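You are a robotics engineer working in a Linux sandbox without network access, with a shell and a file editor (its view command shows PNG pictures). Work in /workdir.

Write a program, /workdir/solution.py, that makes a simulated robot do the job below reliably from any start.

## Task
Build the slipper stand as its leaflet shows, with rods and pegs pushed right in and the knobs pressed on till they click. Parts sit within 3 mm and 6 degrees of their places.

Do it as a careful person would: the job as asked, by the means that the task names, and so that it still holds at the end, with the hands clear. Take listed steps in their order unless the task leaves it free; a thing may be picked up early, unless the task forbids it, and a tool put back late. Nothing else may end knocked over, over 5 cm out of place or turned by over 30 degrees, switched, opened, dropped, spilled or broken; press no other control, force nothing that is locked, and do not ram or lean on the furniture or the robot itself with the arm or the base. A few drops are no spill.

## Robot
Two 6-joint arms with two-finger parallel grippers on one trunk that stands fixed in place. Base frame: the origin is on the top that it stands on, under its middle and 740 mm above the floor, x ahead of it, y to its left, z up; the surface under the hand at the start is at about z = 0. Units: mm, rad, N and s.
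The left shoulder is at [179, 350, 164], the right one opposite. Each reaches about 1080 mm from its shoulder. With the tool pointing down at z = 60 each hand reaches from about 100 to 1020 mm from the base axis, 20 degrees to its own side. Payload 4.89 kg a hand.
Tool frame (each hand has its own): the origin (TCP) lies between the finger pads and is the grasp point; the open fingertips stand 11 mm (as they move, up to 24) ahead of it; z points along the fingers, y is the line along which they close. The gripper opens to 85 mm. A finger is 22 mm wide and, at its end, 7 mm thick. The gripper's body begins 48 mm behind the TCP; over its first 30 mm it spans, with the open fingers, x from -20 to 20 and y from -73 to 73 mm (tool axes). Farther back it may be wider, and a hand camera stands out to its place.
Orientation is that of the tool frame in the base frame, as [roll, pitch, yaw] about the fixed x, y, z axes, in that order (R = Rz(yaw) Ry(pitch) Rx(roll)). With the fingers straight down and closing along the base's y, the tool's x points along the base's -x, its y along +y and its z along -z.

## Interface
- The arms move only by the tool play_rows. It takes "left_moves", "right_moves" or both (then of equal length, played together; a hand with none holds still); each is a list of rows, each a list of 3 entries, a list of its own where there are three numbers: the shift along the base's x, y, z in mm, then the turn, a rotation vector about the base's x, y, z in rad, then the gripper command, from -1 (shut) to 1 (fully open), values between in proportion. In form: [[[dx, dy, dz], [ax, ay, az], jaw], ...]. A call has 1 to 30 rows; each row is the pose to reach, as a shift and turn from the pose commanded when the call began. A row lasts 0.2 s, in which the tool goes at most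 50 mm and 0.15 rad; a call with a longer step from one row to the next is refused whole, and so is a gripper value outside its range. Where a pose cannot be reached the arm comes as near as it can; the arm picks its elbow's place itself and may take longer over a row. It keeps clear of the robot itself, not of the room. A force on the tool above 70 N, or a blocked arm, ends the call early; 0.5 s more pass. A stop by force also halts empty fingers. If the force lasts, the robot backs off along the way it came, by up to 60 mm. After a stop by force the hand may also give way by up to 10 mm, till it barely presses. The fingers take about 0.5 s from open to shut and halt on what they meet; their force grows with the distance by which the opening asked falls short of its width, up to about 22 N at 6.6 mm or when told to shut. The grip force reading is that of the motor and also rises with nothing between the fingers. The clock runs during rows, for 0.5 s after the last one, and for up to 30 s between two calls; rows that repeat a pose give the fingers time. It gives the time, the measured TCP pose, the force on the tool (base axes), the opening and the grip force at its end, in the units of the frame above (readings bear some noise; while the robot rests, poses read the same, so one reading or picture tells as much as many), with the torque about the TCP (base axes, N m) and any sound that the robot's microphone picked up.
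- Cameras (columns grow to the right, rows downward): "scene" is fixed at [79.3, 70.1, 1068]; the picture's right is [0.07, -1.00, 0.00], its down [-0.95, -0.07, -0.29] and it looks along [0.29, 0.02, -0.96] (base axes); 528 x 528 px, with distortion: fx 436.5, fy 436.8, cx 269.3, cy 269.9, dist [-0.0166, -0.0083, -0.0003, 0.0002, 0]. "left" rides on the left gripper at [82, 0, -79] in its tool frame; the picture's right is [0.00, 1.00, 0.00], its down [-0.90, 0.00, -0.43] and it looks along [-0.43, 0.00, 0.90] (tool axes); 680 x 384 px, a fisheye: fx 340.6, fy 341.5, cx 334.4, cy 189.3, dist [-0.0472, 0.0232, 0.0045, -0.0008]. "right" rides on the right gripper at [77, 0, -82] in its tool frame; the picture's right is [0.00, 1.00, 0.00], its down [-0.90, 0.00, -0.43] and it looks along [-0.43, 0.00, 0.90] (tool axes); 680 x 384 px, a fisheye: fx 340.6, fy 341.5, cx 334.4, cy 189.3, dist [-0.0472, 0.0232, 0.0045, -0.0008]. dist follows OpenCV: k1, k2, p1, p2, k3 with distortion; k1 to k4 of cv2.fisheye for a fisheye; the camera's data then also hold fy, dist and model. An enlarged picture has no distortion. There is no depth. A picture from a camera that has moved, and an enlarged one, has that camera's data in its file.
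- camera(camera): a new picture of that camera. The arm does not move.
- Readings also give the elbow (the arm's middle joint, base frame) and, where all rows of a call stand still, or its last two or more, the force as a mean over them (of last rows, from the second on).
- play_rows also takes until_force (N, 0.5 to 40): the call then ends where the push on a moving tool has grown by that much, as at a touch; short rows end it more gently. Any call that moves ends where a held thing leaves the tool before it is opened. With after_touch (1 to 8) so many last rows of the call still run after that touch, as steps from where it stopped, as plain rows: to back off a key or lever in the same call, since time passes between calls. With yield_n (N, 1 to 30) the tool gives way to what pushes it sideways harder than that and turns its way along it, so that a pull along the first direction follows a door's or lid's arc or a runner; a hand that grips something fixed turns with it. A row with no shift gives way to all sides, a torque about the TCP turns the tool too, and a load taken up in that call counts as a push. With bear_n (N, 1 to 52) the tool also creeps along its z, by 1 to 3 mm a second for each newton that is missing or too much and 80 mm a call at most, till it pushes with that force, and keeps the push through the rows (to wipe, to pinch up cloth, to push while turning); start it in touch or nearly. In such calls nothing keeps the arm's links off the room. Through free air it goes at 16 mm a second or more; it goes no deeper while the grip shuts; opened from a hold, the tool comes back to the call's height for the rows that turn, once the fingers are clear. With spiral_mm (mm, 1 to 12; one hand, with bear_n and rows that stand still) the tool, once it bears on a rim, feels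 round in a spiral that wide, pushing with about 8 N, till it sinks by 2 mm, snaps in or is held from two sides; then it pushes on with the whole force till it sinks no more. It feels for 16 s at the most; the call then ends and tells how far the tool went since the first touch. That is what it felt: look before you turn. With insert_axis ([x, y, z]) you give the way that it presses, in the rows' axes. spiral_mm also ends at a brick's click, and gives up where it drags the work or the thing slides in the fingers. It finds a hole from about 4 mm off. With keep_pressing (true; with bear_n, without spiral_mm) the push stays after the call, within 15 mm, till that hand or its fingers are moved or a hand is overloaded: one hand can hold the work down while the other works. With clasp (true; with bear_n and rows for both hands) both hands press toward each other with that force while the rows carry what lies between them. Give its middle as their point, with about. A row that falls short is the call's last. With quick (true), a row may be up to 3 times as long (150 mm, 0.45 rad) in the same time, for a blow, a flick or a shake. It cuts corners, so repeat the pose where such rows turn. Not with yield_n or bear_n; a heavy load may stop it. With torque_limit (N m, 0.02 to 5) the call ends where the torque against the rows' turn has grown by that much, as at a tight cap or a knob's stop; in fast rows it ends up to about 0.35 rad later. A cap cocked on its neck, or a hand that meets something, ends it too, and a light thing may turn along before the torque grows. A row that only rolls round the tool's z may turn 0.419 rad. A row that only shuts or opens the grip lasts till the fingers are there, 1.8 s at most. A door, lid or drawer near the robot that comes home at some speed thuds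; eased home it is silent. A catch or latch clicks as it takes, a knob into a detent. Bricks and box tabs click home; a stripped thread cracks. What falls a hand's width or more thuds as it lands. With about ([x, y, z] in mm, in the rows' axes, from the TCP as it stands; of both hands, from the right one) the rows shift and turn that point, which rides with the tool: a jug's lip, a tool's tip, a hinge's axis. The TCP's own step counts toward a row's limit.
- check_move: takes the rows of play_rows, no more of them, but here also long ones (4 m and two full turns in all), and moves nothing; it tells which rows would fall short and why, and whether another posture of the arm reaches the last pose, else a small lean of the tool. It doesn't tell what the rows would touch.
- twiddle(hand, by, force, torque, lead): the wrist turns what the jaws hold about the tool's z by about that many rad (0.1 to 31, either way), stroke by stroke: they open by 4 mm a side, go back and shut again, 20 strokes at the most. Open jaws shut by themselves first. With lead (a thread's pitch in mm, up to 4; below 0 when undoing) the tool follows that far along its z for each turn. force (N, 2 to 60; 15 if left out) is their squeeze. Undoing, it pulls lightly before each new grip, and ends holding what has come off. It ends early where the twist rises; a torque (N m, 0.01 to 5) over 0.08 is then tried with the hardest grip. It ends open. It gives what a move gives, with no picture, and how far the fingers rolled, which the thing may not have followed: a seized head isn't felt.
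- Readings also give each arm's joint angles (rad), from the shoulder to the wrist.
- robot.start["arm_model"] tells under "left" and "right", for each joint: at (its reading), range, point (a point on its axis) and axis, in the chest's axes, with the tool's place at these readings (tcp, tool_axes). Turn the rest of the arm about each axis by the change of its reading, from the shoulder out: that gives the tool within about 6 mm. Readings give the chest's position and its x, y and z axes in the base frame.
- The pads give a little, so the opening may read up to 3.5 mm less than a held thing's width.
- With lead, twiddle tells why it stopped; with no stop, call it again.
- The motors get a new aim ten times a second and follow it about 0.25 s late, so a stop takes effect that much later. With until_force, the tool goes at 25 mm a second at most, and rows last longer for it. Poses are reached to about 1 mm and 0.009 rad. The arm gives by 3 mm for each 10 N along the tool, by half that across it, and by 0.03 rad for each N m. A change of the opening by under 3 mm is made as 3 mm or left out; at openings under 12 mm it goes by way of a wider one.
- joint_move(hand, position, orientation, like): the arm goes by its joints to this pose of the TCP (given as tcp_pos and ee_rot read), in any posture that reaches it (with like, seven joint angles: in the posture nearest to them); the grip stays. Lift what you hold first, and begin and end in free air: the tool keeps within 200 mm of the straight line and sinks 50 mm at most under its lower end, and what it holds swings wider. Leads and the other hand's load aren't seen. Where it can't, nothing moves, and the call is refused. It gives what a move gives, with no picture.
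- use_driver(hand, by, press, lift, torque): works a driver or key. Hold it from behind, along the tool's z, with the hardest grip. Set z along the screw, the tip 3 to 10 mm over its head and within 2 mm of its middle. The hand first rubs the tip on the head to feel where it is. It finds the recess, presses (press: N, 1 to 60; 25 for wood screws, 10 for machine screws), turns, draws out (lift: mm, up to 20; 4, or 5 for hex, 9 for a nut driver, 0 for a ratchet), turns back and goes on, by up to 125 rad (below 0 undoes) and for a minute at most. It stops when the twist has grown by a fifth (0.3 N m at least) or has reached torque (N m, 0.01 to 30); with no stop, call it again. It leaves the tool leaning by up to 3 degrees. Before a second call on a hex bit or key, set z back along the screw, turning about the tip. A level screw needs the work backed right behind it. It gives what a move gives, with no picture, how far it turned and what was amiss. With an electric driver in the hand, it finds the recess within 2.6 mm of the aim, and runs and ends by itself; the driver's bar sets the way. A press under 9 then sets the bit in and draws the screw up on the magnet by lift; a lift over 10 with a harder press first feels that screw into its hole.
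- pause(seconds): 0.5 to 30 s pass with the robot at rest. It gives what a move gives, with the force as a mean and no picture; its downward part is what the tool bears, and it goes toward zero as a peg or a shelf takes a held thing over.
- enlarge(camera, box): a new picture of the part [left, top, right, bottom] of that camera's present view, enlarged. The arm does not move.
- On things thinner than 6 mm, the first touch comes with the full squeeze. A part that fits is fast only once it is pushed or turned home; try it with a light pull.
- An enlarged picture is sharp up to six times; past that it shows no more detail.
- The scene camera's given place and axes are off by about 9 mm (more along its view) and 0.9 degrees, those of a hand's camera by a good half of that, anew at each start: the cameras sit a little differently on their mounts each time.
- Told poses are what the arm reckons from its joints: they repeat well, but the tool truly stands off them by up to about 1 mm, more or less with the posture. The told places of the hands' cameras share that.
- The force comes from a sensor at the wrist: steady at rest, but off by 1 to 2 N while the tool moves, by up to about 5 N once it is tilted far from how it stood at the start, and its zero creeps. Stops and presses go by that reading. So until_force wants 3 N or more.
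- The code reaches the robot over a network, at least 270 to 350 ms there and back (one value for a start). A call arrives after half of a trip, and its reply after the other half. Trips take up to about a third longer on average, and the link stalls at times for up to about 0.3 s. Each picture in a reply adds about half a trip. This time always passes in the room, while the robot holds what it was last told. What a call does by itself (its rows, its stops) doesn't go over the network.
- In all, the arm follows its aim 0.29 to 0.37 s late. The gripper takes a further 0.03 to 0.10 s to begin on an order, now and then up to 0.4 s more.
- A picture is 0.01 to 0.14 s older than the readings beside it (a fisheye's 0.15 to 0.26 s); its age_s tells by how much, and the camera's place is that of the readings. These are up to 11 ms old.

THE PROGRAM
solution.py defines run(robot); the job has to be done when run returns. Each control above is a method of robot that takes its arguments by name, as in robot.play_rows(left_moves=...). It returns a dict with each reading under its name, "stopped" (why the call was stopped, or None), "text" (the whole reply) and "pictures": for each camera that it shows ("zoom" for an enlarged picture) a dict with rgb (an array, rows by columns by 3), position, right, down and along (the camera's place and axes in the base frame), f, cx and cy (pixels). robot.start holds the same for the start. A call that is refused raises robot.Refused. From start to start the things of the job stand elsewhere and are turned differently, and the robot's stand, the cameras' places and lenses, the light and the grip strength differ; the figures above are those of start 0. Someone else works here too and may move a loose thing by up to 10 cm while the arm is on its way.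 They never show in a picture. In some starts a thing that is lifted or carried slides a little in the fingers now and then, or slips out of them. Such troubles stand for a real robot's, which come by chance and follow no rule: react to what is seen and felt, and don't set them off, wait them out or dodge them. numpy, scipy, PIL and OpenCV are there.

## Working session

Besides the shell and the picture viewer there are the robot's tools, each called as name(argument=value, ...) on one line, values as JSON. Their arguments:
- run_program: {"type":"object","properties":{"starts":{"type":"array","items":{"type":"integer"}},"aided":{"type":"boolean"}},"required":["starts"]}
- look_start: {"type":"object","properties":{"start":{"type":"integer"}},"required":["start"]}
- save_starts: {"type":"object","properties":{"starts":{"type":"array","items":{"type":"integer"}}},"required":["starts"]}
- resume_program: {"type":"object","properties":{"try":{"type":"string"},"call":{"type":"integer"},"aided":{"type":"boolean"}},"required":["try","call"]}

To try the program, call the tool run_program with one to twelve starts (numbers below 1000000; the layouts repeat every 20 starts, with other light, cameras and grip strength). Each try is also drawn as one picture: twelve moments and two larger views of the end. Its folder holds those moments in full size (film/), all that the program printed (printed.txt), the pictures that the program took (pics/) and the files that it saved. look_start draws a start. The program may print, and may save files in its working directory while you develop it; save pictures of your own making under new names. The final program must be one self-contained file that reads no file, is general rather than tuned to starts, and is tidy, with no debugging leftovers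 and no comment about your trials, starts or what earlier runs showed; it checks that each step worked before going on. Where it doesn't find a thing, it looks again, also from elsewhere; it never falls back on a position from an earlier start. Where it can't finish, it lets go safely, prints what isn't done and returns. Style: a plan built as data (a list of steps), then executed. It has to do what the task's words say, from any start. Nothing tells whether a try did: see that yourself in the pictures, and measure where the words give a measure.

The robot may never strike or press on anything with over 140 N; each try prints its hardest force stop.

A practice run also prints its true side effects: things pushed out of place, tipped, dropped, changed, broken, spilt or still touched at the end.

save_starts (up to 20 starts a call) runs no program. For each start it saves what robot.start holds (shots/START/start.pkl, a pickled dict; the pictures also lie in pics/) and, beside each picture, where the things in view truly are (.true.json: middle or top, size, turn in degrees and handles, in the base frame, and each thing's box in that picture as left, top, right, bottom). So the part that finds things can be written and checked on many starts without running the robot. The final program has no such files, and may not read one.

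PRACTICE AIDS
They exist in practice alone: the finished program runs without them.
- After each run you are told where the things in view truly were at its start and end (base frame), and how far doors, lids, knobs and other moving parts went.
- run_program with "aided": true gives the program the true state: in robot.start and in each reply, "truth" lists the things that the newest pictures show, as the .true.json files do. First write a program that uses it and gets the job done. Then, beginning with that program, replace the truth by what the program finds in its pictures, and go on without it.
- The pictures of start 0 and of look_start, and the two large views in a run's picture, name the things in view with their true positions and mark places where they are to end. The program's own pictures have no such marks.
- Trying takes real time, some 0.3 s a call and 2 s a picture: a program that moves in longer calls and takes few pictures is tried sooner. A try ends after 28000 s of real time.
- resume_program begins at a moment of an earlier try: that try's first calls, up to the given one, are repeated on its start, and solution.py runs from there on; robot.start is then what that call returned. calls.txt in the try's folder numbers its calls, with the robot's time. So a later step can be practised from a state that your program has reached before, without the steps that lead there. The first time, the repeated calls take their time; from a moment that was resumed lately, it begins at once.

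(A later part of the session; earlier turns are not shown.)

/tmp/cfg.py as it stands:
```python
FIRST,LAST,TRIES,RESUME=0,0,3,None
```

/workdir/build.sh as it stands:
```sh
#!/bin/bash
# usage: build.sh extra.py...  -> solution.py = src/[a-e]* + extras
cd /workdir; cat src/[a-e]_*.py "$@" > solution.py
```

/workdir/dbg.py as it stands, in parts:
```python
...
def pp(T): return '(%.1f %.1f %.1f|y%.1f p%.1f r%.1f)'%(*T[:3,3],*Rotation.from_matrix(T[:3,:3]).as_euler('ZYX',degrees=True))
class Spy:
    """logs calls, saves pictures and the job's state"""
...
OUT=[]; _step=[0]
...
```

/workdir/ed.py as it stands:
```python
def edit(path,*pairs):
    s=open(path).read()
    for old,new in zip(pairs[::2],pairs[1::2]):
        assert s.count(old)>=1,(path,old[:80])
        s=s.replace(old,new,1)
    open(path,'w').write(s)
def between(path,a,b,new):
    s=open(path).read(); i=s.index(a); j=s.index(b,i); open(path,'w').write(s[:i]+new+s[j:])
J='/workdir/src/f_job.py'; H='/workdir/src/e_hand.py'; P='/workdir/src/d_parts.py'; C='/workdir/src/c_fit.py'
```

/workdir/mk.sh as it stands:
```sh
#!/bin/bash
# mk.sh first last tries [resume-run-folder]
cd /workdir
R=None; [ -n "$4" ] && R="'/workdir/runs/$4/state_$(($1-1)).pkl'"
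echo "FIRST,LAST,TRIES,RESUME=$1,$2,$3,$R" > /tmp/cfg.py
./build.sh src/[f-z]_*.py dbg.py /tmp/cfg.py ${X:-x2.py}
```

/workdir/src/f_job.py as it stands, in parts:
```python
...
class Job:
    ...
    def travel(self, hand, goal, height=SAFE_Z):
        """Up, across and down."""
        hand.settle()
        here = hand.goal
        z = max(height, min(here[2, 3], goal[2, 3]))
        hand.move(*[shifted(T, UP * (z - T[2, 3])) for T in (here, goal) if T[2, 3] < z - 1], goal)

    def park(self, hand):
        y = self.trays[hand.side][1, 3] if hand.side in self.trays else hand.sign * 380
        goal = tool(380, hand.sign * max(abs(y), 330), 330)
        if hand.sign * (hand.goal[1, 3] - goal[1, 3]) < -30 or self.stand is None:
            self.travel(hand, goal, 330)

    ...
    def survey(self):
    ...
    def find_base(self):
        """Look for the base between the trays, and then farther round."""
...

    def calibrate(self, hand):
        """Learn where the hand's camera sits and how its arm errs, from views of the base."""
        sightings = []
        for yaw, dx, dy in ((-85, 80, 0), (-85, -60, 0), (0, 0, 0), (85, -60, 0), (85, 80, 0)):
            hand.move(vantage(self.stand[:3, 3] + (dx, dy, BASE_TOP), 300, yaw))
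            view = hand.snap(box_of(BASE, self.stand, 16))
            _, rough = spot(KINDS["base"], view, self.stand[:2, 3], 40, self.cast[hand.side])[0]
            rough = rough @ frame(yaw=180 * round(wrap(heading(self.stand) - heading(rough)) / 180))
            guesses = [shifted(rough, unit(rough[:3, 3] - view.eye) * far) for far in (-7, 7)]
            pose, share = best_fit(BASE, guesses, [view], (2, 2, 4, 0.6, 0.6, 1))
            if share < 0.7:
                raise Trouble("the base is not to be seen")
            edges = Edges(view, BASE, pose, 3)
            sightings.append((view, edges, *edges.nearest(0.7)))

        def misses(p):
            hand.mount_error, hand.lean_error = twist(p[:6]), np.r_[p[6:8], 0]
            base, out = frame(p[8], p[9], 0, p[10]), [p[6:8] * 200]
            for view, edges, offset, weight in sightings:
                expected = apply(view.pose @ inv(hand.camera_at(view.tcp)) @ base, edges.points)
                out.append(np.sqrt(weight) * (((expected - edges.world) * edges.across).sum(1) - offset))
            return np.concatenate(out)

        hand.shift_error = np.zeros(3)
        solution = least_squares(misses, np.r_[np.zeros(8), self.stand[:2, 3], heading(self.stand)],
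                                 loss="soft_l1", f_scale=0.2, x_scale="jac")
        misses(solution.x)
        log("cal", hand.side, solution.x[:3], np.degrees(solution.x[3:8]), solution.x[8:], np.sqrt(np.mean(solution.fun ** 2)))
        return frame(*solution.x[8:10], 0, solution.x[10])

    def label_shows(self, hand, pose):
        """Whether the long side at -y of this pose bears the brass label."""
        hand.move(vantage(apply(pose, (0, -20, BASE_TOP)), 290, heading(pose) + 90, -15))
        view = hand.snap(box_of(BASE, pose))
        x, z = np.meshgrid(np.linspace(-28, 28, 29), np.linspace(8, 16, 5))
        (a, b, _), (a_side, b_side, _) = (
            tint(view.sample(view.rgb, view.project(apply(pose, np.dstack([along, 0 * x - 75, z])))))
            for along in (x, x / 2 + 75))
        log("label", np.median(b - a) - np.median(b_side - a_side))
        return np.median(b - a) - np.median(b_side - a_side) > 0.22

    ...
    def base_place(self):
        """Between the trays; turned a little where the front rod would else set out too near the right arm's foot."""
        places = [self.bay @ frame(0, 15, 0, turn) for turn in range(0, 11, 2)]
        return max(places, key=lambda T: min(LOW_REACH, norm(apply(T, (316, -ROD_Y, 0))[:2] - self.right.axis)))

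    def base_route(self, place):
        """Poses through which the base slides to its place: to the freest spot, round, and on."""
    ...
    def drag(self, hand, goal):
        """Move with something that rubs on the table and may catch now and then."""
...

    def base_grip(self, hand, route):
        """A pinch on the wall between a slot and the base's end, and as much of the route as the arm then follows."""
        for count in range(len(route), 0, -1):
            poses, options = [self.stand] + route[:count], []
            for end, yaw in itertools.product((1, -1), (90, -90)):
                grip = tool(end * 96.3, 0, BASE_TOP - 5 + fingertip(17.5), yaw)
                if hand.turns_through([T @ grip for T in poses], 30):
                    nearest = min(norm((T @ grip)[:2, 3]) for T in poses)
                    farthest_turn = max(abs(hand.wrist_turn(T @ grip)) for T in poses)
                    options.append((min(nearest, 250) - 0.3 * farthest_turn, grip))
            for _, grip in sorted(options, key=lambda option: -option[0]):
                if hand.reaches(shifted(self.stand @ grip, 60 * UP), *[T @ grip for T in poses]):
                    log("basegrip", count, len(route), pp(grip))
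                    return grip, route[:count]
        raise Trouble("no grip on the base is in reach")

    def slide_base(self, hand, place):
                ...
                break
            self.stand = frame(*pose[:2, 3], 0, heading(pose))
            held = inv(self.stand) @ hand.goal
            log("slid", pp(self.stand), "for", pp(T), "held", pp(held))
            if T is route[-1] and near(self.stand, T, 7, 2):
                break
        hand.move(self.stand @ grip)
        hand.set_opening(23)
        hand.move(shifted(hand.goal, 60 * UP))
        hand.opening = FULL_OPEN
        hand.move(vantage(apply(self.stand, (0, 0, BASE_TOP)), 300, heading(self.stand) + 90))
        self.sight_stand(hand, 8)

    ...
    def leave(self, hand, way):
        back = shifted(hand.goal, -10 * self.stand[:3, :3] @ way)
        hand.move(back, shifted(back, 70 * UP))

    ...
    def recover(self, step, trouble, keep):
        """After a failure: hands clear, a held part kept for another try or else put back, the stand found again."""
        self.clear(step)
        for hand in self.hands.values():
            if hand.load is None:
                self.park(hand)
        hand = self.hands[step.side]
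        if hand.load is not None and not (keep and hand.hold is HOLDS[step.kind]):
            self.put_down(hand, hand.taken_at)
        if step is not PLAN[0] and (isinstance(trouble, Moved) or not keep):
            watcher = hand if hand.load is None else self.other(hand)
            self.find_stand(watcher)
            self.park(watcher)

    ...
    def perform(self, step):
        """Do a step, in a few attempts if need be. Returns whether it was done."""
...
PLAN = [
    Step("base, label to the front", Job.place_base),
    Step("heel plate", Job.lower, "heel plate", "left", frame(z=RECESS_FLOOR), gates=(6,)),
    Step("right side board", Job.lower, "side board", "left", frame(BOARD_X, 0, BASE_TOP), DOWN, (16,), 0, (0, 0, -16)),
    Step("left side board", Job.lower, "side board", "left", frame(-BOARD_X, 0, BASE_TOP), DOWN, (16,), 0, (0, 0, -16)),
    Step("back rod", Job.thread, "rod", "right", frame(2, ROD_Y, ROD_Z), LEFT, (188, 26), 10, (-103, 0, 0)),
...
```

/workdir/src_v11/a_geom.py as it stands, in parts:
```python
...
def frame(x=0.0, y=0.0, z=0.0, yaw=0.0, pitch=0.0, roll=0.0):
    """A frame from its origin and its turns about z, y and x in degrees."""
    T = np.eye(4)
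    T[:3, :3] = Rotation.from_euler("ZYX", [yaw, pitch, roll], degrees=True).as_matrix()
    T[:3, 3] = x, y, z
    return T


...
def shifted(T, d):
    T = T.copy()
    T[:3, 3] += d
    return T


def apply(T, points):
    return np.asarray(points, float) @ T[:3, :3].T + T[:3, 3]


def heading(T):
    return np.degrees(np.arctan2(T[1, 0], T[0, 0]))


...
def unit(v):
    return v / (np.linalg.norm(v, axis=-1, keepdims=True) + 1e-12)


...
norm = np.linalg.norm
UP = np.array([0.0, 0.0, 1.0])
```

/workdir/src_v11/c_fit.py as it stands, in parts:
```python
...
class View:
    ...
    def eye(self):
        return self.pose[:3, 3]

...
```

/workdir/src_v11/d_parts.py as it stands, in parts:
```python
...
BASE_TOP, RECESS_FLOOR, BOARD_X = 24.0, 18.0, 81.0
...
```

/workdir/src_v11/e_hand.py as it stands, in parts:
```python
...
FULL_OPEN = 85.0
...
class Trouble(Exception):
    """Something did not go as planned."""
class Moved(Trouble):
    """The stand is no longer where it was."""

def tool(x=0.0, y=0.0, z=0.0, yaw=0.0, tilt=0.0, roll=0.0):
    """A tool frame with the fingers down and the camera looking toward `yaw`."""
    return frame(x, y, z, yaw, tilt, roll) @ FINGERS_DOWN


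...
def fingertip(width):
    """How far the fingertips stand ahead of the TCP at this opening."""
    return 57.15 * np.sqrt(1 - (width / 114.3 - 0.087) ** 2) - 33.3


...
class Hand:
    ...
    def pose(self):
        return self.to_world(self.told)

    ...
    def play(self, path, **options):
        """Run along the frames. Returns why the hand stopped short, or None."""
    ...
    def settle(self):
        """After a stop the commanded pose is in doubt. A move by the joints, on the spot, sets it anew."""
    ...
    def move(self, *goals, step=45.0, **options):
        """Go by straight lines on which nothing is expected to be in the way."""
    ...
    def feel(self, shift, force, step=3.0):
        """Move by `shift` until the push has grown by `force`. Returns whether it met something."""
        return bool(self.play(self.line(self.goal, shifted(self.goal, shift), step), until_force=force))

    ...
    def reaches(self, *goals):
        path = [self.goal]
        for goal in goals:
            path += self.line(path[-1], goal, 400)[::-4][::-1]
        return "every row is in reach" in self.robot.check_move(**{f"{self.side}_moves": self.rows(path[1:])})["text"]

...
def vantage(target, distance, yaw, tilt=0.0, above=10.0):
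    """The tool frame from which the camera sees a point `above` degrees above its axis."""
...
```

```bash
cd /workdir; grep -h "^pivot" runs/0[4-6]*/printed.txt | head -40; python - <<'EOF'
from ed import *
edit(H,'''def tool(x=0.0''','''class Cramped(Trouble):
    """The base lies too near the robot to be worked on."""


def tool(x=0.0''')
edit(J,'''    def calibrate(self, hand):
''','''    def go_to_base(self, hand, goal):
        if not hand.reaches(goal):
            raise Cramped("the base is too near the robot to be looked at")
        hand.move(goal)

    def calibrate(self, hand):
''',
'''            hand.move(vantage(self.stand[:3, 3] + (dx, dy, BASE_TOP), 300, yaw))
''','''            self.go_to_base(hand, vantage(self.stand[:3, 3] + (dx, 0, BASE_TOP), 300, yaw))
''',
'''for yaw, dx, dy in ((-85, 80, 0), (-85, -60, 0), (0, 0, 0), (85, -60, 0), (85, 80, 0)):''',
'''for yaw, dx in ((-85, 80), (-85, -60), (0, 0), (85, -60), (85, 80)):''',
'''        misses(solution.x)
''','''        agree = np.sqrt(np.mean(misses(solution.x) ** 2)) < 0.5
''',
'''        return frame(*solution.x[8:10], 0, solution.x[10])
''','''        if not agree:
            hand.mount_error, hand.lean_error = np.eye(4), np.zeros(3)
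            raise Moved("the views of the base do not agree")
        return frame(*solution.x[8:10], 0, solution.x[10])
''',
'''        hand.move(vantage(apply(pose, (0, -20, BASE_TOP)), 290, heading(pose) + 90, -15))
''','''        self.go_to_base(hand, vantage(apply(pose, (0, -20, BASE_TOP)), 290, heading(pose) + 90, -15))
''',
'''                if hand.reaches(shifted(self.stand @ grip, 60 * UP), *[T @ grip for T in poses]):''',
'''                if hand.reaches(shifted(self.stand @ grip, 130 * UP), *[T @ grip for T in poses]):''',
'''        raise Trouble("no grip on the base is in reach")
''','''        raise Cramped("no grip on the base is in reach")
''',
'''    def base_grip(self, hand, route):
''','''    def draw_out(self):
        """Draw a base that lies too near the robot into the open, with the nearer hand's fingertips in its recess."""
        hand = self.left if self.stand[1, 3] > 0 else self.right
        way = (self.base_route(self.base_place())[0] - self.stand)[:3, 3]
        hook = tool(*self.stand[:2, 3] + 30 * unit(way)[:2], RECESS_FLOOR + fingertip(0), -90 * hand.sign)
        hand.opening = 0
        self.travel(hand, shifted(hook, 25 * UP))
        if not hand.feel(-30 * UP, 4) or hand.pose[2, 3] > hook[2, 3] + 3:
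            raise Trouble("the fingers missed the base's recess")
        hand.settle()
        hand.move(shifted(hand.goal, 2 * UP))
        self.drag(hand, shifted(hand.goal, way + 25 * unit(way)))
        self.leave(hand, self.stand[:3, :3].T @ unit(way))
        hand.opening = FULL_OPEN
        self.park(hand)

    def base_grip(self, hand, route):
''',
'''        if step is not PLAN[0] and (isinstance(trouble, Moved) or not keep):
''','''        if isinstance(trouble, Cramped):
            self.draw_out()
        if step is not PLAN[0] and (isinstance(trouble, Moved) or not keep):
''')
EOF
cat x2.py; cat dbg.py
```

```text
pivot [305.04 120.43] 27.05 -170.97368512836275
pivot [294.01 121.79] 27.04638022179328 119.34866219460338
pivot [355.26  39.92] 27.05 162.84353688820835
pivot [321.04  92.57] 27.05 -104.91469411066839
pivot [321.04  92.57] 27.05 -69.38496219354765
pivot [318.04  89.57] 27.05 -104.93540095225801
pivot [322.04  85.57] 27.05 -104.98296110177957
pivot [273.   1.] 27.35 11.752935103952439
pivot [279. 107.] 27.33 -52.51616927038192
pivot [263.   1.] 27.47 7.822094602612708
pivot [257.   0.] 27.47 7.802912096384546
pivot [359.16  42.14] 27.05 164.3663417633698
pivot [342.  67.] 27.05 44.315867186877
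pivot [358.16  42.14] 27.05 164.40974063714225
pivot [361.13 109.75] 27.05 -115.93637033352543
pivot [273.   1.] 23.463195147610467 19.77728070804463
pivot [267.   1.] 23.46319514761041 19.762983918269185
pivot [272.   3.] 23.463195147610463 19.756748580556206
pivot [358.09  -2.35] 27.05 -97.28007346681342
pivot [313.5  28.4] 23.499073716424917 -61.44152337745052
pivot [272.   3.] 23.463195147610463 19.85668871547267
pivot [358.09  -2.35] 27.05 -97.2737580352434
pivot [358.09  -2.35] 27.05 -95.64198097199886
pivot [359.09  -1.35] 27.05 -42.688282986819274
pivot [270.   2.] 23.463195147610467 19.83068132046941
pivot [381. 114.] 27.15 27.83629653690548
pivot [315.02  71.65] 27.25 -19.93047354321834
pivot [269.   107.39] 27.05 -49.18317801027786
pivot [272.   3.] 23.463195147610463 19.726924409878904
pivot [358.09  -2.35] 27.05 -97.30455565242812
pivot [359.09  -1.35] 27.05 -42.68982625345086
pivot [270.   3.] 23.463195147610463 19.87041680140004
pivot [266.   3.] 23.463195147610467 19.706225954565696
pivot [315.02  71.65] 27.25 -19.912235506045988
pivot [353.04 118.57] 27.05 -67.5256790619757
pivot [334.55  34.37] 26.842352678101705 -62.212262471611865
pivot [357.21  35.53] 27.05 163.69567931591968
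pivot [318.01  83.21] 27.05 77.00946592005818
pivot [358.   -21.61] 27.05 -34.27385226907444
pivot [316.01  70.52] 27.25 -19.16071551969128
def run(robot):
    import traceback
    job=Job(Spy(robot)) if not RESUME else load_state(Spy(robot),RESUME)
    try:
        for i,step in enumerate(PLAN):
            if i<FIRST or i>LAST: continue
            if not job.perform(step): OUT.append('GAVE UP'); break
            save_state(job,str(i))
    except Exception: print(traceback.format_exc()[-900:]); OUT.append('CRASH')
    print(' '*2600); print(OUT)
import pickle, os
np.set_printoptions(precision=2,suppress=True,linewidth=200)
def pp(T): return '(%.1f %.1f %.1f|y%.1f p%.1f r%.1f)'%(*T[:3,3],*Rotation.from_matrix(T[:3,:3]).as_euler('ZYX',degrees=True))
class Spy:
    """logs calls, saves pictures and the job's state"""
    def __init__(s,robot): s.r=robot; s.start=robot.start; s.n=0; s.Refused=robot.Refused; s.truth=None
    def __getattr__(s,k):
        f=getattr(s.r,k)
        def g(**kw):
            r=f(**kw); s.n+=1; s.truth=r.get('truth',s.truth)
            if k=='play_rows':
                h='left' if 'left_moves' in kw else 'right'
                o={a:b for a,b in kw.items() if not a.endswith('moves')}
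                extra=[l for l in r['text'].split('\n') if not l.startswith(('left_','right_','chest','t:','head pan','right joints','left joints'))]
                print('   #%d %s n%d'%(s.n,h[0],len(kw[h+'_moves'])),o or '',r[h+'_tcp_pos'],'F',r[h+'_contact_force'],'M',r[h+'_ft_torque'],'w',r[h+'_gripper_width'],' / '.join(extra).replace('the force on the tool changed by as much as was asked; the commanded pose now lies on the row\'s line, as far along as the tool got','TOUCH')[:330])
            return r
        return g
_fit=fit; _nfit=[0]
def fit(shape,guess,views,spread,*a,**k):
    r=_fit(shape,guess,views,spread,*a,**k); _nfit[0]+=1
    name=[n for n,v in globals().items() if v is shape and n.isupper()]; name=name[0] if name else 'X'
    d=untwist(inv(guess)@r[0])
    print('   fit%03d %s%s %s %.2f'%(_nfit[0],name,'~'*bool(k),pp(r[0]),r[1]))
    out=[]
    for v in views:
        out.append(dict(jpg=cv2.imencode('.jpg',v.rgb,[1,93])[1],pose=v.pose,f=v.f,centre=v.centre,blockers=[(b.solids,T) for b,T in v.blockers]))
    pickle.dump(dict(name=name,guess=guess,spread=spread,views=out,pose=r[0],share=r[1]),open('fit%03d.pkl'%_nfit[0],'wb'))
    return r
OUT=[]; _step=[0]
def log(*a):
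    print(*a)
    if a[0]=='=== step': _step[0]=a[1]
    if str(a[0]).startswith('TROUBLE'): OUT.append('%d:%s'%(_step[0],str(a[1]).replace('the ','')[:60]))
def load_state(robot,path):
    d,hs=pickle.load(open(path,'rb'))
    job=Job.__new__(Job); job.__dict__.update(d); job.robot=robot; job.hands={}
    for s,v in hs.items():
        h=Hand.__new__(Hand); h.__dict__.update(v); h.robot=robot; job.hands[s]=h
        L=View.__new__(View); L.__dict__.update(v['lens']); h.lens=L
    job.left,job.right=job.hands['left'],job.hands['right']
    robot.n=d.get('ncall',248)
    job.left_at=[]; job.failed_grips=[]; job.mounted=[PLAN[i] for i in d['mounted_i']]
    return job
def save_state(job,tag):
    d={k:v for k,v in job.__dict__.items() if k not in('robot','hands','left','right','mounted')}
    d['ncall']=job.robot.n
    d['mounted_i']=[PLAN.index(s) for s in job.mounted]
    hs={s:{k:(v if k!='lens' else {a:b for a,b in v.__dict__.items() if a!='tones'}) for k,v in h.__dict__.items() if k not in('robot','reply','hold')} for s,h in job.hands.items()}
    print('STATE',tag,'after call',job.robot.n)
    pickle.dump((d,hs),open('state_%s.pkl'%tag,'wb'))
```

```bash
cd /workdir; python - <<'EOF'
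from ed import *
edit(J,'''        self.leave(hand, self.stand[:3, :3].T @ unit(way))
''','''        hand.move(shifted(hand.goal, 60 * UP))
''')
EOF
cat > x17.py <<'EOF'
def run(robot):
    import traceback
    job=Job(Spy(robot))
    try:
        job.survey()
        job.stand=job.find_base()
        p=job.stand[:2,3]
        table={(221,122):(165,175),(225,122):(170,150),(220,102):(175,150),(220,78):(175,120),(257,113):(190,165),(278,151):(200,185),(200,41):(170,30),(186,-14):(170,-30),(236,58):(175,110),(233,54):(172,70),(263,92):(185,150),(276,97):(195,150)}
        to=table[min(table,key=lambda k:norm(p-k))]
        job.base_route=lambda place:[frame(*to)]
        job.park(job.right)
        job.draw_out()
        del job.base_route
        job.stand=job.find_base()
        print('RES put at',pp(job.stand),'for',to); OUT.append(pp(job.stand))
        job.park(job.right); job.stand=None
        if not job.perform(PLAN[0]): OUT.append('GAVE UP')
    except Exception: print(traceback.format_exc()[-900:]); OUT.append('CRASH')
    print(' '*2600); print(OUT)
EOF
X=x17.py ./mk.sh 0 0 3
```

```text
(no output)
```

run_program(starts=[16,9,6,5,15,19])

```text
start 16: the program ran to its end; ended at 179 s after 105 calls; force stops 0; side effects: none; picture: runs/079_start16/film.png
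truly, at the start (base frame, mm): slipper stand base middle [221.0, 122.0, 12.0], turned 84.0 degrees; heel plate middle [361.0, 371.0, 20.0], turned -88.0 degrees; cross rail middle [363.0, -199.0, 20.0], turned -88.0 degrees; slipper sign middle [431.0, -136.0, 22.0], turned -88.0 degrees; side board middle [349.0, 543.0, 86.0], turned -88.0 degrees; brass rod middle [253.0, -206.0, 22.0], turned 2.0 degrees; locking peg middle [237.0, 346.0, 22.0], turned -177.0 degrees; side board middle [352.0, 483.0, 86.0], turned -88.0 degrees; brass rod middle [298.0, -204.0, 22.0], turned 2.0 degrees; locking peg middle [436.0, -276.0, 22.0], turned -169.0 degrees; rod knob middle [231.0, 509.0, 22.0], turned 3.0 degrees; rod knob middle [234.0, 439.0, 22.0], turned 3.0 degrees; board tray middle [319.0, 430.0, 11.0], turned -88.0 degrees; slipper stand leaflet middle [554.0, 124.0, 133.0], turned -88.0 degrees; rod tray middle [345.0, -200.0, 10.0], turned -88.0 degrees
truly, at the end (base frame, mm): slipper stand base middle [351.0, 120.0, 12.0], turned -88.0 degrees; heel plate middle [361.0, 371.0, 20.0], turned -88.0 degrees; cross rail middle [363.0, -199.0, 20.0], turned -88.0 degrees; slipper sign middle [431.0, -136.0, 22.0], turned -88.0 degrees; side board middle [349.0, 543.0, 86.0], turned -88.0 degrees; brass rod middle [253.0, -206.0, 22.0], turned 2.0 degrees; locking peg middle [237.0, 346.0, 22.0], turned -177.0 degrees; side board middle [352.0, 483.0, 86.0], turned -88.0 degrees; brass rod middle [298.0, -204.0, 22.0], turned 2.0 degrees; locking peg middle [436.0, -276.0, 22.0], turned -169.0 degrees; rod knob middle [231.0, 509.0, 22.0], turned 3.0 degrees; rod knob middle [234.0, 439.0, 22.0], turned 3.0 degrees; slipper stand leaflet middle [554.0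, 124.0, 133.0], turned -88.0 degrees; rod tray middle [345.0, -200.0, 10.0], turned -88.0 degrees; board tray middle [319.0, 430.0, 11.0], turned -88.0 degrees
                                                                                                                                                                                                                                                                                                                                                                                                                                                                                                                                                                                                                                                                                                                                                                                                                                                                                                                                                                                                                                                                                                                                                                                                                                                                                                                                                                                                                                                                                                                                                                                                                                                                                                                                                                                                                                                                                                                                                                                                                                                                                                                                                                                                                                                                                                                               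                                                                                                                                                                                                                              
['(215.0 133.6 0.0|y85.6 p0.0 r0.0)']

start 9: the program ran to its end; ended at 158 s after 96 calls; force stops 0; side effects: none; picture: runs/079_start9/film.png
truly, at the start (base frame, mm): slipper stand base middle [225.0, 122.0, 12.0], turned -42.0 degrees; heel plate middle [342.0, 364.0, 20.0], turned -91.0 degrees; cross rail middle [314.0, -206.0, 20.0], turned -91.0 degrees; slipper sign middle [384.0, -147.0, 22.0], turned -91.0 degrees; side board middle [339.0, 536.0, 86.0], turned -91.0 degrees; brass rod middle [203.0, -207.0, 22.0], turned -1.0 degrees; locking peg middle [217.0, 345.0, 22.0], turned 180.0 degrees; side board middle [338.0, 476.0, 86.0], turned -91.0 degrees; brass rod middle [248.0, -207.0, 22.0], turned -1.0 degrees; locking peg middle [383.0, -287.0, 22.0], turned -172.0 degrees; rod knob middle [220.0, 508.0, 22.0], turned 0.0 degrees; rod knob middle [219.0, 438.0, 22.0], turned 0.0 degrees; slipper stand leaflet middle [521.0, 107.0, 133.0], turned -91.0 degrees; board tray middle [303.0, 424.0, 11.0], turned -91.0 degrees; rod tray middle [296.0, -206.0, 10.0], turned -91.0 degrees
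truly, at the end (base frame, mm): slipper stand base middle [316.0, 107.0, 12.0], turned -92.0 degrees; heel plate middle [342.0, 364.0, 20.0], turned -91.0 degrees; cross rail middle [314.0, -206.0, 20.0], turned -91.0 degrees; slipper sign middle [384.0, -147.0, 22.0], turned -91.0 degrees; side board middle [339.0, 536.0, 86.0], turned -91.0 degrees; brass rod middle [203.0, -207.0, 22.0], turned -1.0 degrees; locking peg middle [217.0, 345.0, 22.0], turned 180.0 degrees; side board middle [338.0, 476.0, 86.0], turned -91.0 degrees; brass rod middle [248.0, -207.0, 22.0], turned -1.0 degrees; locking peg middle [383.0, -287.0, 22.0], turned -172.0 degrees; rod knob middle [220.0, 508.0, 22.0], turned 0.0 degrees; rod knob middle [219.0, 438.0, 22.0], turned 0.0 degrees; slipper stand leaflet middle [521.0, 107.0, 133.0], turned -91.0 degrees; rod tray middle [296.0, -206.0, 10.0], turned -91.0 degrees; board tray middle [303.0, 424.0, 11.0], turned -91.0 degrees
                                                                                                                                                                                                                                                                                                                                                                                                                                                                                                                                                                                                                                                                                                                                                                                                                                                                                                                                                                                                                                                                                                                                                                                                                                                                                                                                                                                                                                                                          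                                                                                                                                                                                                                                                                                                                                                                                                                                                                                                                                                                                                                                                                                                                                                                                                                                                                                                                                                                                                                                                                                  
['(213.0 125.8 0.0|y137.9 p0.0 r0.0)']

start 6: the program ran to its end; ended at 33 s after 13 calls; force stops 0; side effects: none; picture: runs/079_start6/film.png
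truly, at the start (base frame, mm): slipper stand base middle [220.0, 102.0, 12.0], turned 12.0 degrees; heel plate middle [402.0, 344.0, 20.0], turned -92.0 degrees; cross rail middle [355.0, -225.0, 20.0], turned -92.0 degrees; slipper sign middle [427.0, -168.0, 22.0], turned -92.0 degrees; side board middle [404.0, 516.0, 86.0], turned -93.0 degrees; brass rod middle [244.0, -222.0, 22.0], turned -2.0 degrees; locking peg middle [276.0, 329.0, 22.0], turned 178.0 degrees; side board middle [401.0, 456.0, 86.0], turned -92.0 degrees; brass rod middle [289.0, -224.0, 22.0], turned -2.0 degrees; locking peg middle [421.0, -307.0, 22.0], turned -174.0 degrees; rod knob middle [284.0, 492.0, 22.0], turned -2.0 degrees; rod knob middle [281.0, 422.0, 22.0], turned -2.0 degrees; rod tray middle [337.0, -224.0, 10.0], turned -92.0 degrees; slipper stand leaflet middle [572.0, 81.0, 133.0], turned -92.0 degrees; board tray middle [364.0, 406.0, 11.0], turned -93.0 degrees
truly, at the end (base frame, mm): slipper stand base middle [297.0, 39.0, 12.0], turned 11.0 degrees; heel plate middle [402.0, 344.0, 20.0], turned -92.0 degrees; cross rail middle [355.0, -225.0, 20.0], turned -92.0 degrees; slipper sign middle [427.0, -168.0, 22.0], turned -92.0 degrees; side board middle [404.0, 516.0, 86.0], turned -93.0 degrees; brass rod middle [244.0, -222.0, 22.0], turned -2.0 degrees; locking peg middle [276.0, 329.0, 22.0], turned 178.0 degrees; side board middle [401.0, 456.0, 86.0], turned -92.0 degrees; brass rod middle [289.0, -224.0, 22.0], turned -2.0 degrees; locking peg middle [421.0, -307.0, 22.0], turned -174.0 degrees; rod knob middle [284.0, 492.0, 22.0], turned -2.0 degrees; rod knob middle [281.0, 422.0, 22.0], turned -2.0 degrees; rod tray middle [337.0, -224.0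, 10.0], turned -92.0 degrees; board tray middle [364.0, 406.0, 11.0], turned -93.0 degrees; slipper stand leaflet middle [572.0, 81.0, 133.0], turned -92.0 degrees
                                                                                                                                                                                                                                                                                                                                                                                                                                                                                                                                                                                                                                                                                                                                                                                                                                                                                                                                                                                                                                                                                                                                                                                                                                                                                                                                                                                                                                                                                                                                                                                                                                                                                                                                                                                                                                                                                                                                                                                                                                                                                                                                                                                                                                                                                                                           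                                                                                                                                                                                                                                                              
['CRASH']

start 5: the program ran to its end; ended at 147 s after 84 calls; force stops 0; side effects: none; picture: runs/079_start5/film.png
truly, at the start (base frame, mm): slipper stand base middle [220.0, 78.0, 12.0], turned -74.0 degrees; heel plate middle [381.0, 322.0, 20.0], turned -93.0 degrees; cross rail middle [340.0, -333.0, 19.0], turned -92.0 degrees; slipper sign middle [398.0, -190.0, 22.0], turned -93.0 degrees; side board middle [387.0, 494.0, 86.0], turned -94.0 degrees; brass rod middle [214.0, -241.0, 22.0], turned -3.0 degrees; locking peg middle [255.0, 310.0, 22.0], turned 177.0 degrees; side board middle [383.0, 435.0, 86.0], turned -93.0 degrees; brass rod middle [259.0, -243.0, 22.0], turned -3.0 degrees; locking peg middle [390.0, -329.0, 22.0], turned -175.0 degrees; rod knob middle [266.0, 472.0, 22.0], turned -3.0 degrees; rod knob middle [262.0, 403.0, 22.0], turned -3.0 degrees; slipper stand leaflet middle [547.0, 57.0, 133.0], turned -93.0 degrees; board tray middle [345.0, 385.0, 11.0], turned -94.0 degrees; rod tray middle [307.0, -244.0, 10.0], turned -93.0 degrees
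truly, at the end (base frame, mm): slipper stand base middle [335.0, 71.0, 12.0], turned -94.0 degrees; heel plate middle [381.0, 322.0, 20.0], turned -93.0 degrees; cross rail middle [340.0, -333.0, 19.0], turned -92.0 degrees; slipper sign middle [398.0, -190.0, 22.0], turned -93.0 degrees; side board middle [387.0, 494.0, 86.0], turned -94.0 degrees; brass rod middle [214.0, -241.0, 22.0], turned -3.0 degrees; locking peg middle [255.0, 310.0, 22.0], turned 177.0 degrees; side board middle [383.0, 435.0, 86.0], turned -93.0 degrees; brass rod middle [259.0, -243.0, 22.0], turned -3.0 degrees; locking peg middle [390.0, -329.0, 22.0], turned -175.0 degrees; rod knob middle [266.0, 472.0, 22.0], turned -3.0 degrees; rod knob middle [262.0, 403.0, 22.0], turned -3.0 degrees; slipper stand leaflet middle [547.0, 57.0, 133.0], turned -93.0 degrees; rod tray middle [307.0, -244.0, 10.0], turned -93.0 degrees; board tray middle [345.0, 385.0, 11.0], turned -94.0 degrees
                                                                                                                                                                                                                                                                                                                                                                                                                                                                                                                                                                                                                                                                                                                                                                                                                                                                                                                                                                                                                                                                                                                                                                                                                                                                                                                                                                                                                                                                          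                                                                                                                                                                                                                                                                                                                                                                                                                                                                                                                                                                                                                                                                                                                                                                                                                                                                                                                                                                                                                                                                                   
['(209.1 82.9 0.0|y104.8 p0.0 r0.0)']

start 15: the program ran to its end; ended at 147 s after 84 calls; force stops 0; side effects: none; picture: runs/079_start15/film.png
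truly, at the start (base frame, mm): slipper stand base middle [257.0, 113.0, 12.0], turned -99.0 degrees; heel plate middle [392.0, 375.0, 20.0], turned -92.0 degrees; cross rail middle [353.0, -195.0, 20.0], turned -92.0 degrees; slipper sign middle [425.0, -137.0, 22.0], turned -92.0 degrees; side board middle [392.0, 547.0, 86.0], turned -92.0 degrees; brass rod middle [243.0, -194.0, 22.0], turned -2.0 degrees; locking peg middle [266.0, 358.0, 22.0], turned 179.0 degrees; side board middle [390.0, 487.0, 86.0], turned -92.0 degrees; brass rod middle [288.0, -195.0, 22.0], turned -2.0 degrees; locking peg middle [421.0, -277.0, 22.0], turned -173.0 degrees; rod knob middle [272.0, 521.0, 22.0], turned -1.0 degrees; rod knob middle [270.0, 451.0, 22.0], turned -1.0 degrees; slipper stand leaflet middle [566.0, 114.0, 133.0], turned -92.0 degrees; rod tray middle [335.0, -194.0, 10.0], turned -92.0 degrees; board tray middle [353.0, 436.0, 11.0], turned -92.0 degrees
truly, at the end (base frame, mm): slipper stand base middle [350.0, 117.0, 12.0], turned -91.0 degrees; heel plate middle [392.0, 375.0, 20.0], turned -92.0 degrees; cross rail middle [353.0, -195.0, 20.0], turned -92.0 degrees; slipper sign middle [425.0, -137.0, 22.0], turned -92.0 degrees; side board middle [392.0, 547.0, 86.0], turned -92.0 degrees; brass rod middle [243.0, -194.0, 22.0], turned -2.0 degrees; locking peg middle [266.0, 358.0, 22.0], turned 179.0 degrees; side board middle [390.0, 487.0, 86.0], turned -92.0 degrees; brass rod middle [288.0, -195.0, 22.0], turned -2.0 degrees; locking peg middle [421.0, -277.0, 22.0], turned -173.0 degrees; rod knob middle [272.0, 521.0, 22.0], turned -1.0 degrees; rod knob middle [270.0, 451.0, 22.0], turned -1.0 degrees; slipper stand leaflet middle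 [566.0, 114.0, 133.0], turned -92.0 degrees; rod tray middle [335.0, -194.0, 10.0], turned -92.0 degrees; board tray middle [353.0, 436.0, 11.0], turned -92.0 degrees
                                                                                                                                                                                                                                                                                                                                                                                                                                                                                                                                                                                                                                                                                                                                                                                                                                                                                                                                                                                                                                                                                                                                                                                                                                                                                                                                                                                                                                                                                                                                                                                                                                                                                                                                                                                                                                                                                                                                                                                                                                                                                                                                                                                                                                                                                                                        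                                                                                                                                                                                                                                     
['(251.0 109.8 0.0|y82.1 p0.0 r0.0)']

start 19: the program ran to its end; ended at 34 s after 13 calls; force stops 0; side effects: stand base is still touched; picture: runs/079_start19/film.png
truly, at the start (base frame, mm): slipper stand base middle [278.0, 151.0, 12.0], turned 149.0 degrees; heel plate middle [370.0, 377.0, 20.0], turned -91.0 degrees; cross rail middle [334.0, -192.0, 20.0], turned -91.0 degrees; slipper sign middle [405.0, -134.0, 22.0], turned -91.0 degrees; side board middle [369.0, 549.0, 86.0], turned -91.0 degrees; brass rod middle [223.0, -192.0, 22.0], turned -1.0 degrees; side board middle [367.0, 489.0, 86.0], turned -91.0 degrees; brass rod middle [268.0, -193.0, 22.0], turned -1.0 degrees; locking peg middle [402.0, -274.0, 22.0], turned -173.0 degrees; rod knob middle [249.0, 523.0, 22.0], turned -1.0 degrees; rod knob middle [247.0, 453.0, 22.0], turned -1.0 degrees; board tray middle [331.0, 438.0, 11.0], turned -91.0 degrees; slipper stand leaflet middle [545.0, 118.0, 133.0], turned -91.0 degrees; rod tray middle [316.0, -192.0, 10.0], turned -91.0 degrees
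truly, at the end (base frame, mm): slipper stand base middle [186.0, 117.0, 12.0], turned 153.0 degrees; heel plate middle [370.0, 377.0, 20.0], turned -91.0 degrees; cross rail middle [334.0, -192.0, 20.0], turned -91.0 degrees; slipper sign middle [405.0, -134.0, 22.0], turned -91.0 degrees; side board middle [369.0, 549.0, 86.0], turned -91.0 degrees; brass rod middle [223.0, -192.0, 22.0], turned -1.0 degrees; locking peg middle [244.0, 360.0, 22.0], turned 179.0 degrees; side board middle [367.0, 489.0, 86.0], turned -91.0 degrees; brass rod middle [268.0, -193.0, 22.0], turned -1.0 degrees; locking peg middle [402.0, -274.0, 22.0], turned -173.0 degrees; rod knob middle [249.0, 523.0, 22.0], turned -1.0 degrees; rod knob middle [247.0, 453.0, 22.0], turned -1.0 degrees; slipper stand leaflet middle [545.0, 118.0, 133.0], turned -91.0 degrees; board tray middle [331.0, 438.0, 11.0], turned -91.0 degrees; rod tray middle [316.0, -192.0, 10.0], turned -91.0 degrees
                                                                                                                                                                                                                                                                                                                                                                                                                                                                                                                                                                                                                                                                                                                                                                                                                                                                                                                                                                                                                                                                                                                                                                                                                                                                                                                                                                                                                                                                        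                                                                                                                                                                                                                                                                                                                                                                                                                                                                                                                                                                                                                                                                                                                                                                                                                                                                                                                                                                                                                                                                                                                 
['CRASH']
```

```bash
cd /workdir; for s in 16 15 6 19; do echo == $s; grep -v '^ *$' runs/079_start$s/printed.txt | head -20 | cut -c1-260; done
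```

```text
== 16
   #1 l n8  [380.0, 379.7, 329.7] F [-0.2, 0.2, 0.1] M [-0.05, -0.02, 0.0] w 85.2 
   #2 r n7  [380.2, -379.5, 329.9] F [0.2, 0.4, 0.2] M [-0.06, 0.03, -0.03] w 85.2 
   #3 l n3  [419.2, 369.9, 422.2] F [0.5, 0.0, -0.2] M [-0.03, 0.04, -0.02] w 85.2 
   #5 l n3  [380.5, 429.8, 330.1] F [0.3, -0.3, 0.3] M [0.05, 0.05, 0.0] w 85.2 
   #6 r n4  [418.9, -259.5, 422.6] F [-0.1, 0.0, -0.8] M [0.0, -0.02, -0.03] w 85.2 
   #8 r n3  [379.9, -329.6, 330.1] F [-0.3, 0.1, -0.2] M [-0.02, -0.04, -0.01] w 85.2 
   #9 r n11  [343.1, 117.5, 422.7] F [-0.3, -0.5, -1.0] M [0.08, -0.02, -0.05] w 85.2 
   #11 r n11  [379.7, -330.5, 329.9] F [-0.6, 0.1, 0.2] M [-0.06, -0.07, -0.04] w 85.2 
   #12 l n17  [193.6, 142.4, 67.1] F [0.2, -0.5, 0.0] M [0.07, 0.02, -0.01] w 0.0 
   #13 l n10 {'until_force': 4} [194.3, 142.4, 42.1] F [0.3, -0.1, 0.7] M [-0.04, 0.01, -0.01] w 0.0 stopped in row 10 (left hand): TOUCH
settle False [-0.08 -0.08  0.  ]
   #15 l n1  [194.2, 142.3, 44.2] F [0.4, -0.1, -0.1] M [0.02, 0.07, -0.02] w 0.0 
   #16 l n7 {'until_force': 25} [117.3, 166.5, 43.8] F [1.0, 0.0, 0.0] M [-0.01, 0.15, -0.03] w 0.0 
   #17 l n2  [117.2, 166.5, 103.9] F [0.1, -0.3, -0.2] M [0.03, 0.03, -0.03] w 0.0 
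   #18 l n18  [380.2, 430.5, 329.4] F [0.2, 0.1, -0.1] M [-0.01, 0.02, 0.0] w 85.2 
   #19 r n11  [343.3, 117.5, 422.5] F [0.2, -0.1, -0.6] M [0.01, 0.01, -0.02] w 85.2 
RES put at (215.0 133.6 0.0|y85.6 p0.0 r0.0) for (170, 150)
   #21 r n11  [379.7, -330.4, 330.7] F [0.5, 0.2, 0.2] M [-0.03, 0.07, -0.01] w 85.2 
=== step 0 base, label to the front
   #22 r n11  [343.6, 117.5, 422.5] F [0.5, -0.7, -1.1] M [0.1, 0.05, -0.07] w 85.2 
== 15
   #1 l n6  [380.0, 380.1, 330.0] F [-0.3, -0.3, 0.2] M [0.04, -0.05, 0.0] w 85.2 
   #2 r n7  [379.6, -379.5, 330.0] F [0.7, 0.1, 0.6] M [-0.01, 0.1, 0.01] w 85.2 
   #3 l n3  [418.7, 370.2, 421.7] F [-1.4, -0.3, 0.2] M [0.01, -0.21, -0.05] w 85.2 
   #5 l n3  [380.4, 433.5, 330.1] F [0.0, -0.5, 0.3] M [0.06, 0.0, 0.0] w 85.2 
   #6 r n4  [418.8, -260.0, 422.2] F [-0.2, 0.1, 0.6] M [0.01, -0.08, -0.01] w 85.2 
   #8 r n3  [379.9, -329.7, 329.7] F [-0.3, 0.0, 0.6] M [0.01, -0.05, 0.03] w 85.2 
   #9 r n11  [349.2, 118.2, 422.7] F [0.1, 0.0, 0.6] M [0.01, -0.02, 0.02] w 85.2 
   #11 r n11  [379.1, -330.1, 329.9] F [0.6, 1.1, 0.7] M [-0.15, 0.09, 0.01] w 85.2 
   #12 l n17  [230.9, 127.5, 66.8] F [-0.5, -0.5, 0.3] M [0.06, -0.07, 0.01] w 0.0 
   #13 l n10 {'until_force': 4} [230.8, 127.7, 42.4] F [-0.4, -0.3, 1.1] M [0.03, -0.09, 0.01] w 0.0 stopped in row 10 (left hand): TOUCH
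settle False [ 0.   -0.25  0.  ]
   #15 l n1  [230.7, 127.7, 44.2] F [0.1, 0.1, 0.0] M [-0.02, 0.01, 0.0] w 0.0 
   #16 l n10 {'until_force': 25} [149.2, 201.5, 44.5] F [0.3, -0.2, 0.1] M [0.03, 0.02, 0.01] w 0.0 
   #17 l n2  [149.0, 201.8, 104.3] F [-0.2, -0.5, 0.1] M [0.06, -0.03, -0.01] w 0.0 
   #18 l n18  [379.9, 434.2, 330.1] F [-0.2, -0.7, 0.2] M [0.08, -0.03, 0.0] w 85.2 
   #19 r n11  [348.9, 118.6, 421.8] F [-0.2, 1.2, 0.5] M [-0.16, -0.07, 0.05] w 85.2 
RES put at (251.0 109.8 0.0|y82.1 p0.0 r0.0) for (190, 165)
   #21 r n11  [379.2, -329.9, 329.6] F [0.8, 0.9, 1.0] M [-0.12, 0.12, 0.02] w 85.2 
=== step 0 base, label to the front
   #22 r n11  [349.3, 117.6, 421.9] F [0.8, 0.4, -0.1] M [-0.06, 0.1, 0.02] w 85.2 
== 6
   #1 l n4  [379.5, 379.1, 329.9] F [0.1, -0.8, 0.1] M [0.11, 0.01, 0.02] w 85.2 
   #2 r n7  [380.2, -379.6, 330.4] F [-0.1, 0.4, 0.0] M [-0.06, -0.01, -0.01] w 85.2 
   #3 l n3  [418.5, 369.7, 421.6] F [-1.2, 0.3, -0.8] M [-0.08, -0.1, 0.03] w 85.2 
   #5 l n3  [380.0, 405.8, 330.1] F [0.0, -0.6, 0.7] M [0.1, -0.01, 0.02] w 85.2 
   #6 r n4  [418.5, -259.7, 422.1] F [-0.2, -0.3, 0.6] M [0.04, -0.05, -0.03] w 85.2 
   #8 r n3  [380.1, -329.7, 330.6] F [0.1, 0.0, 1.1] M [-0.02, 0.02, 0.01] w 85.2 
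   #9 r n10  [360.3, 88.2, 422.3] F [0.1, 0.1, 0.7] M [-0.01, 0.0, -0.01] w 85.2 
   #11 r n10  [379.6, -330.1, 329.7] F [-0.3, -0.4, 0.2] M [0.05, -0.03, 0.0] w 85.2 
   #12 l n17  [204.3, 114.9, 67.0] F [-0.2, -0.1, 0.3] M [-0.02, -0.03, 0.01] w 0.0 
   #13 l n10 {'until_force': 4} [204.6, 114.8, 36.6] F [0.0, 0.1, 0.6] M [-0.03, 0.0, 0.02] w 0.0 
Traceback (most recent call last):
  File "solution.py", line 1834, in run
    job.draw_out()
    ~~~~~~~~~~~~^^
  File "solution.py", line 1033, in draw_out
    raise Trouble("the fingers missed the base's recess")
<run_path>.Trouble: the fingers missed the base's recess
['CRASH']
== 19
   #1 l n8  [379.8, 380.1, 329.9] F [-0.1, 0.1, 0.0] M [-0.03, -0.02, 0.0] w 85.0 
   #2 r n7  [379.4, -379.6, 329.5] F [-0.1, 0.3, 0.3] M [-0.03, -0.01, 0.01] w 85.0 
   #3 l n3  [417.9, 370.0, 422.5] F [0.4, 0.0, -0.6] M [-0.01, 0.07, 0.0] w 85.0 
   #5 l n3  [379.8, 431.9, 330.2] F [-0.1, -0.1, 0.4] M [0.03, -0.02, 0.0] w 85.0 
   #6 r n4  [418.9, -260.0, 422.1] F [-0.1, -0.4, -0.4] M [0.06, -0.01, -0.02] w 85.0 
   #8 r n3  [379.8, -329.3, 330.4] F [-0.3, 0.3, 0.3] M [-0.04, -0.05, 0.0] w 85.0 
   #9 r n11  [332.4, 123.1, 422.9] F [0.0, 0.0, -0.2] M [0.01, 0.0, 0.01] w 85.0 
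   #11 r n11  [379.6, -329.7, 329.5] F [0.0, 0.3, 0.1] M [-0.07, 0.0, -0.02] w 85.0 
   #12 l n17  [247.9, 164.3, 67.2] F [0.4, -0.4, -0.1] M [0.05, 0.05, 0.02] w 0.0 
   #13 l n10 {'until_force': 4} [248.3, 164.2, 47.5] F [0.6, -0.3, 0.8] M [0.01, 0.07, 0.0] w 0.0 stopped in row 9 (left hand): TOUCH
Traceback (most recent call last):
  File "solution.py", line 1834, in run
    job.draw_out()
    ~~~~~~~~~~~~^^
  File "solution.py", line 1033, in draw_out
    raise Trouble("the fingers missed the base's recess")
<run_path>.Trouble: the fingers missed the base's recess
['CRASH']
```

```bash
cd /workdir; cat > x18.py <<'EOF'
def run(robot):
    job=Job(Spy(robot))
    job.survey()
    job.stand=job.find_base(); job.park(job.right)
    h=job.left
    h.opening=0
    for yaw,lift,way in ((-90,2,(1,0,0)),(-90,0,(1,0,0)),(-90,0,(0,-1,0)),(-90,None,(0,1,0))):
        way=np.array(way,float)
        hook=tool(*job.stand[:2,3]+35*way[:2],RECESS_FLOOR+fingertip(0),yaw)
        job.travel(h,shifted(hook,25*UP))
        h.feel(-30*UP,4); h.settle()
        if lift: h.move(shifted(h.goal,lift*UP))
        for k in range(5):
            if lift is None: h.play([shifted(h.goal,10*way)]*2,bear_n=3)
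            else: h.move(shifted(h.goal,10*way))
        h.settle()
        h.move(shifted(h.goal,60*UP))
        job.park(h)
        was=job.stand
        job.stand=job.find_base(); job.park(job.right)
        print('RES',lift,way,pp(was),pp(job.stand))
    print(' '*2600)
EOF
X=x18.py ./mk.sh 0 0 3
```

```text
(no output)
```

run_program(starts=[15])

```text
start 15: the program ran to its end; ended at 151 s after 68 calls; force stops 0; side effects: none; picture: runs/080_start15/film.png
truly, at the start (base frame, mm): slipper stand base middle [257.0, 113.0, 12.0], turned -99.0 degrees; heel plate middle [392.0, 375.0, 20.0], turned -92.0 degrees; cross rail middle [353.0, -195.0, 20.0], turned -92.0 degrees; slipper sign middle [425.0, -137.0, 22.0], turned -92.0 degrees; side board middle [392.0, 547.0, 86.0], turned -92.0 degrees; brass rod middle [243.0, -194.0, 22.0], turned -2.0 degrees; locking peg middle [266.0, 358.0, 22.0], turned 179.0 degrees; side board middle [390.0, 487.0, 86.0], turned -92.0 degrees; brass rod middle [288.0, -195.0, 22.0], turned -2.0 degrees; locking peg middle [421.0, -277.0, 22.0], turned -173.0 degrees; rod knob middle [272.0, 521.0, 22.0], turned -1.0 degrees; rod knob middle [270.0, 451.0, 22.0], turned -1.0 degrees; slipper stand leaflet middle [566.0, 114.0, 133.0], turned -92.0 degrees; rod tray middle [335.0, -194.0, 10.0], turned -92.0 degrees; board tray middle [353.0, 436.0, 11.0], turned -92.0 degrees
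truly, at the end (base frame, mm): slipper stand base middle [306.0, 99.0, 12.0], turned -94.0 degrees; heel plate middle [392.0, 375.0, 20.0], turned -92.0 degrees; cross rail middle [353.0, -195.0, 20.0], turned -92.0 degrees; slipper sign middle [425.0, -137.0, 22.0], turned -92.0 degrees; side board middle [392.0, 547.0, 86.0], turned -92.0 degrees; brass rod middle [243.0, -194.0, 22.0], turned -2.0 degrees; locking peg middle [266.0, 358.0, 22.0], turned 179.0 degrees; side board middle [390.0, 487.0, 86.0], turned -92.0 degrees; brass rod middle [288.0, -195.0, 22.0], turned -2.0 degrees; locking peg middle [421.0, -277.0, 22.0], turned -173.0 degrees; rod knob middle [272.0, 521.0, 22.0], turned -1.0 degrees; rod knob middle [270.0, 451.0, 22.0], turned -1.0 degrees; board tray middle [353.0, 436.0, 11.0], turned -92.0 degrees; rod tray middle [335.0, -194.0, 10.0], turned -92.0 degrees; slipper stand leaflet middle [566.0, 114.0, 133.0], turned -92.0 degrees
```

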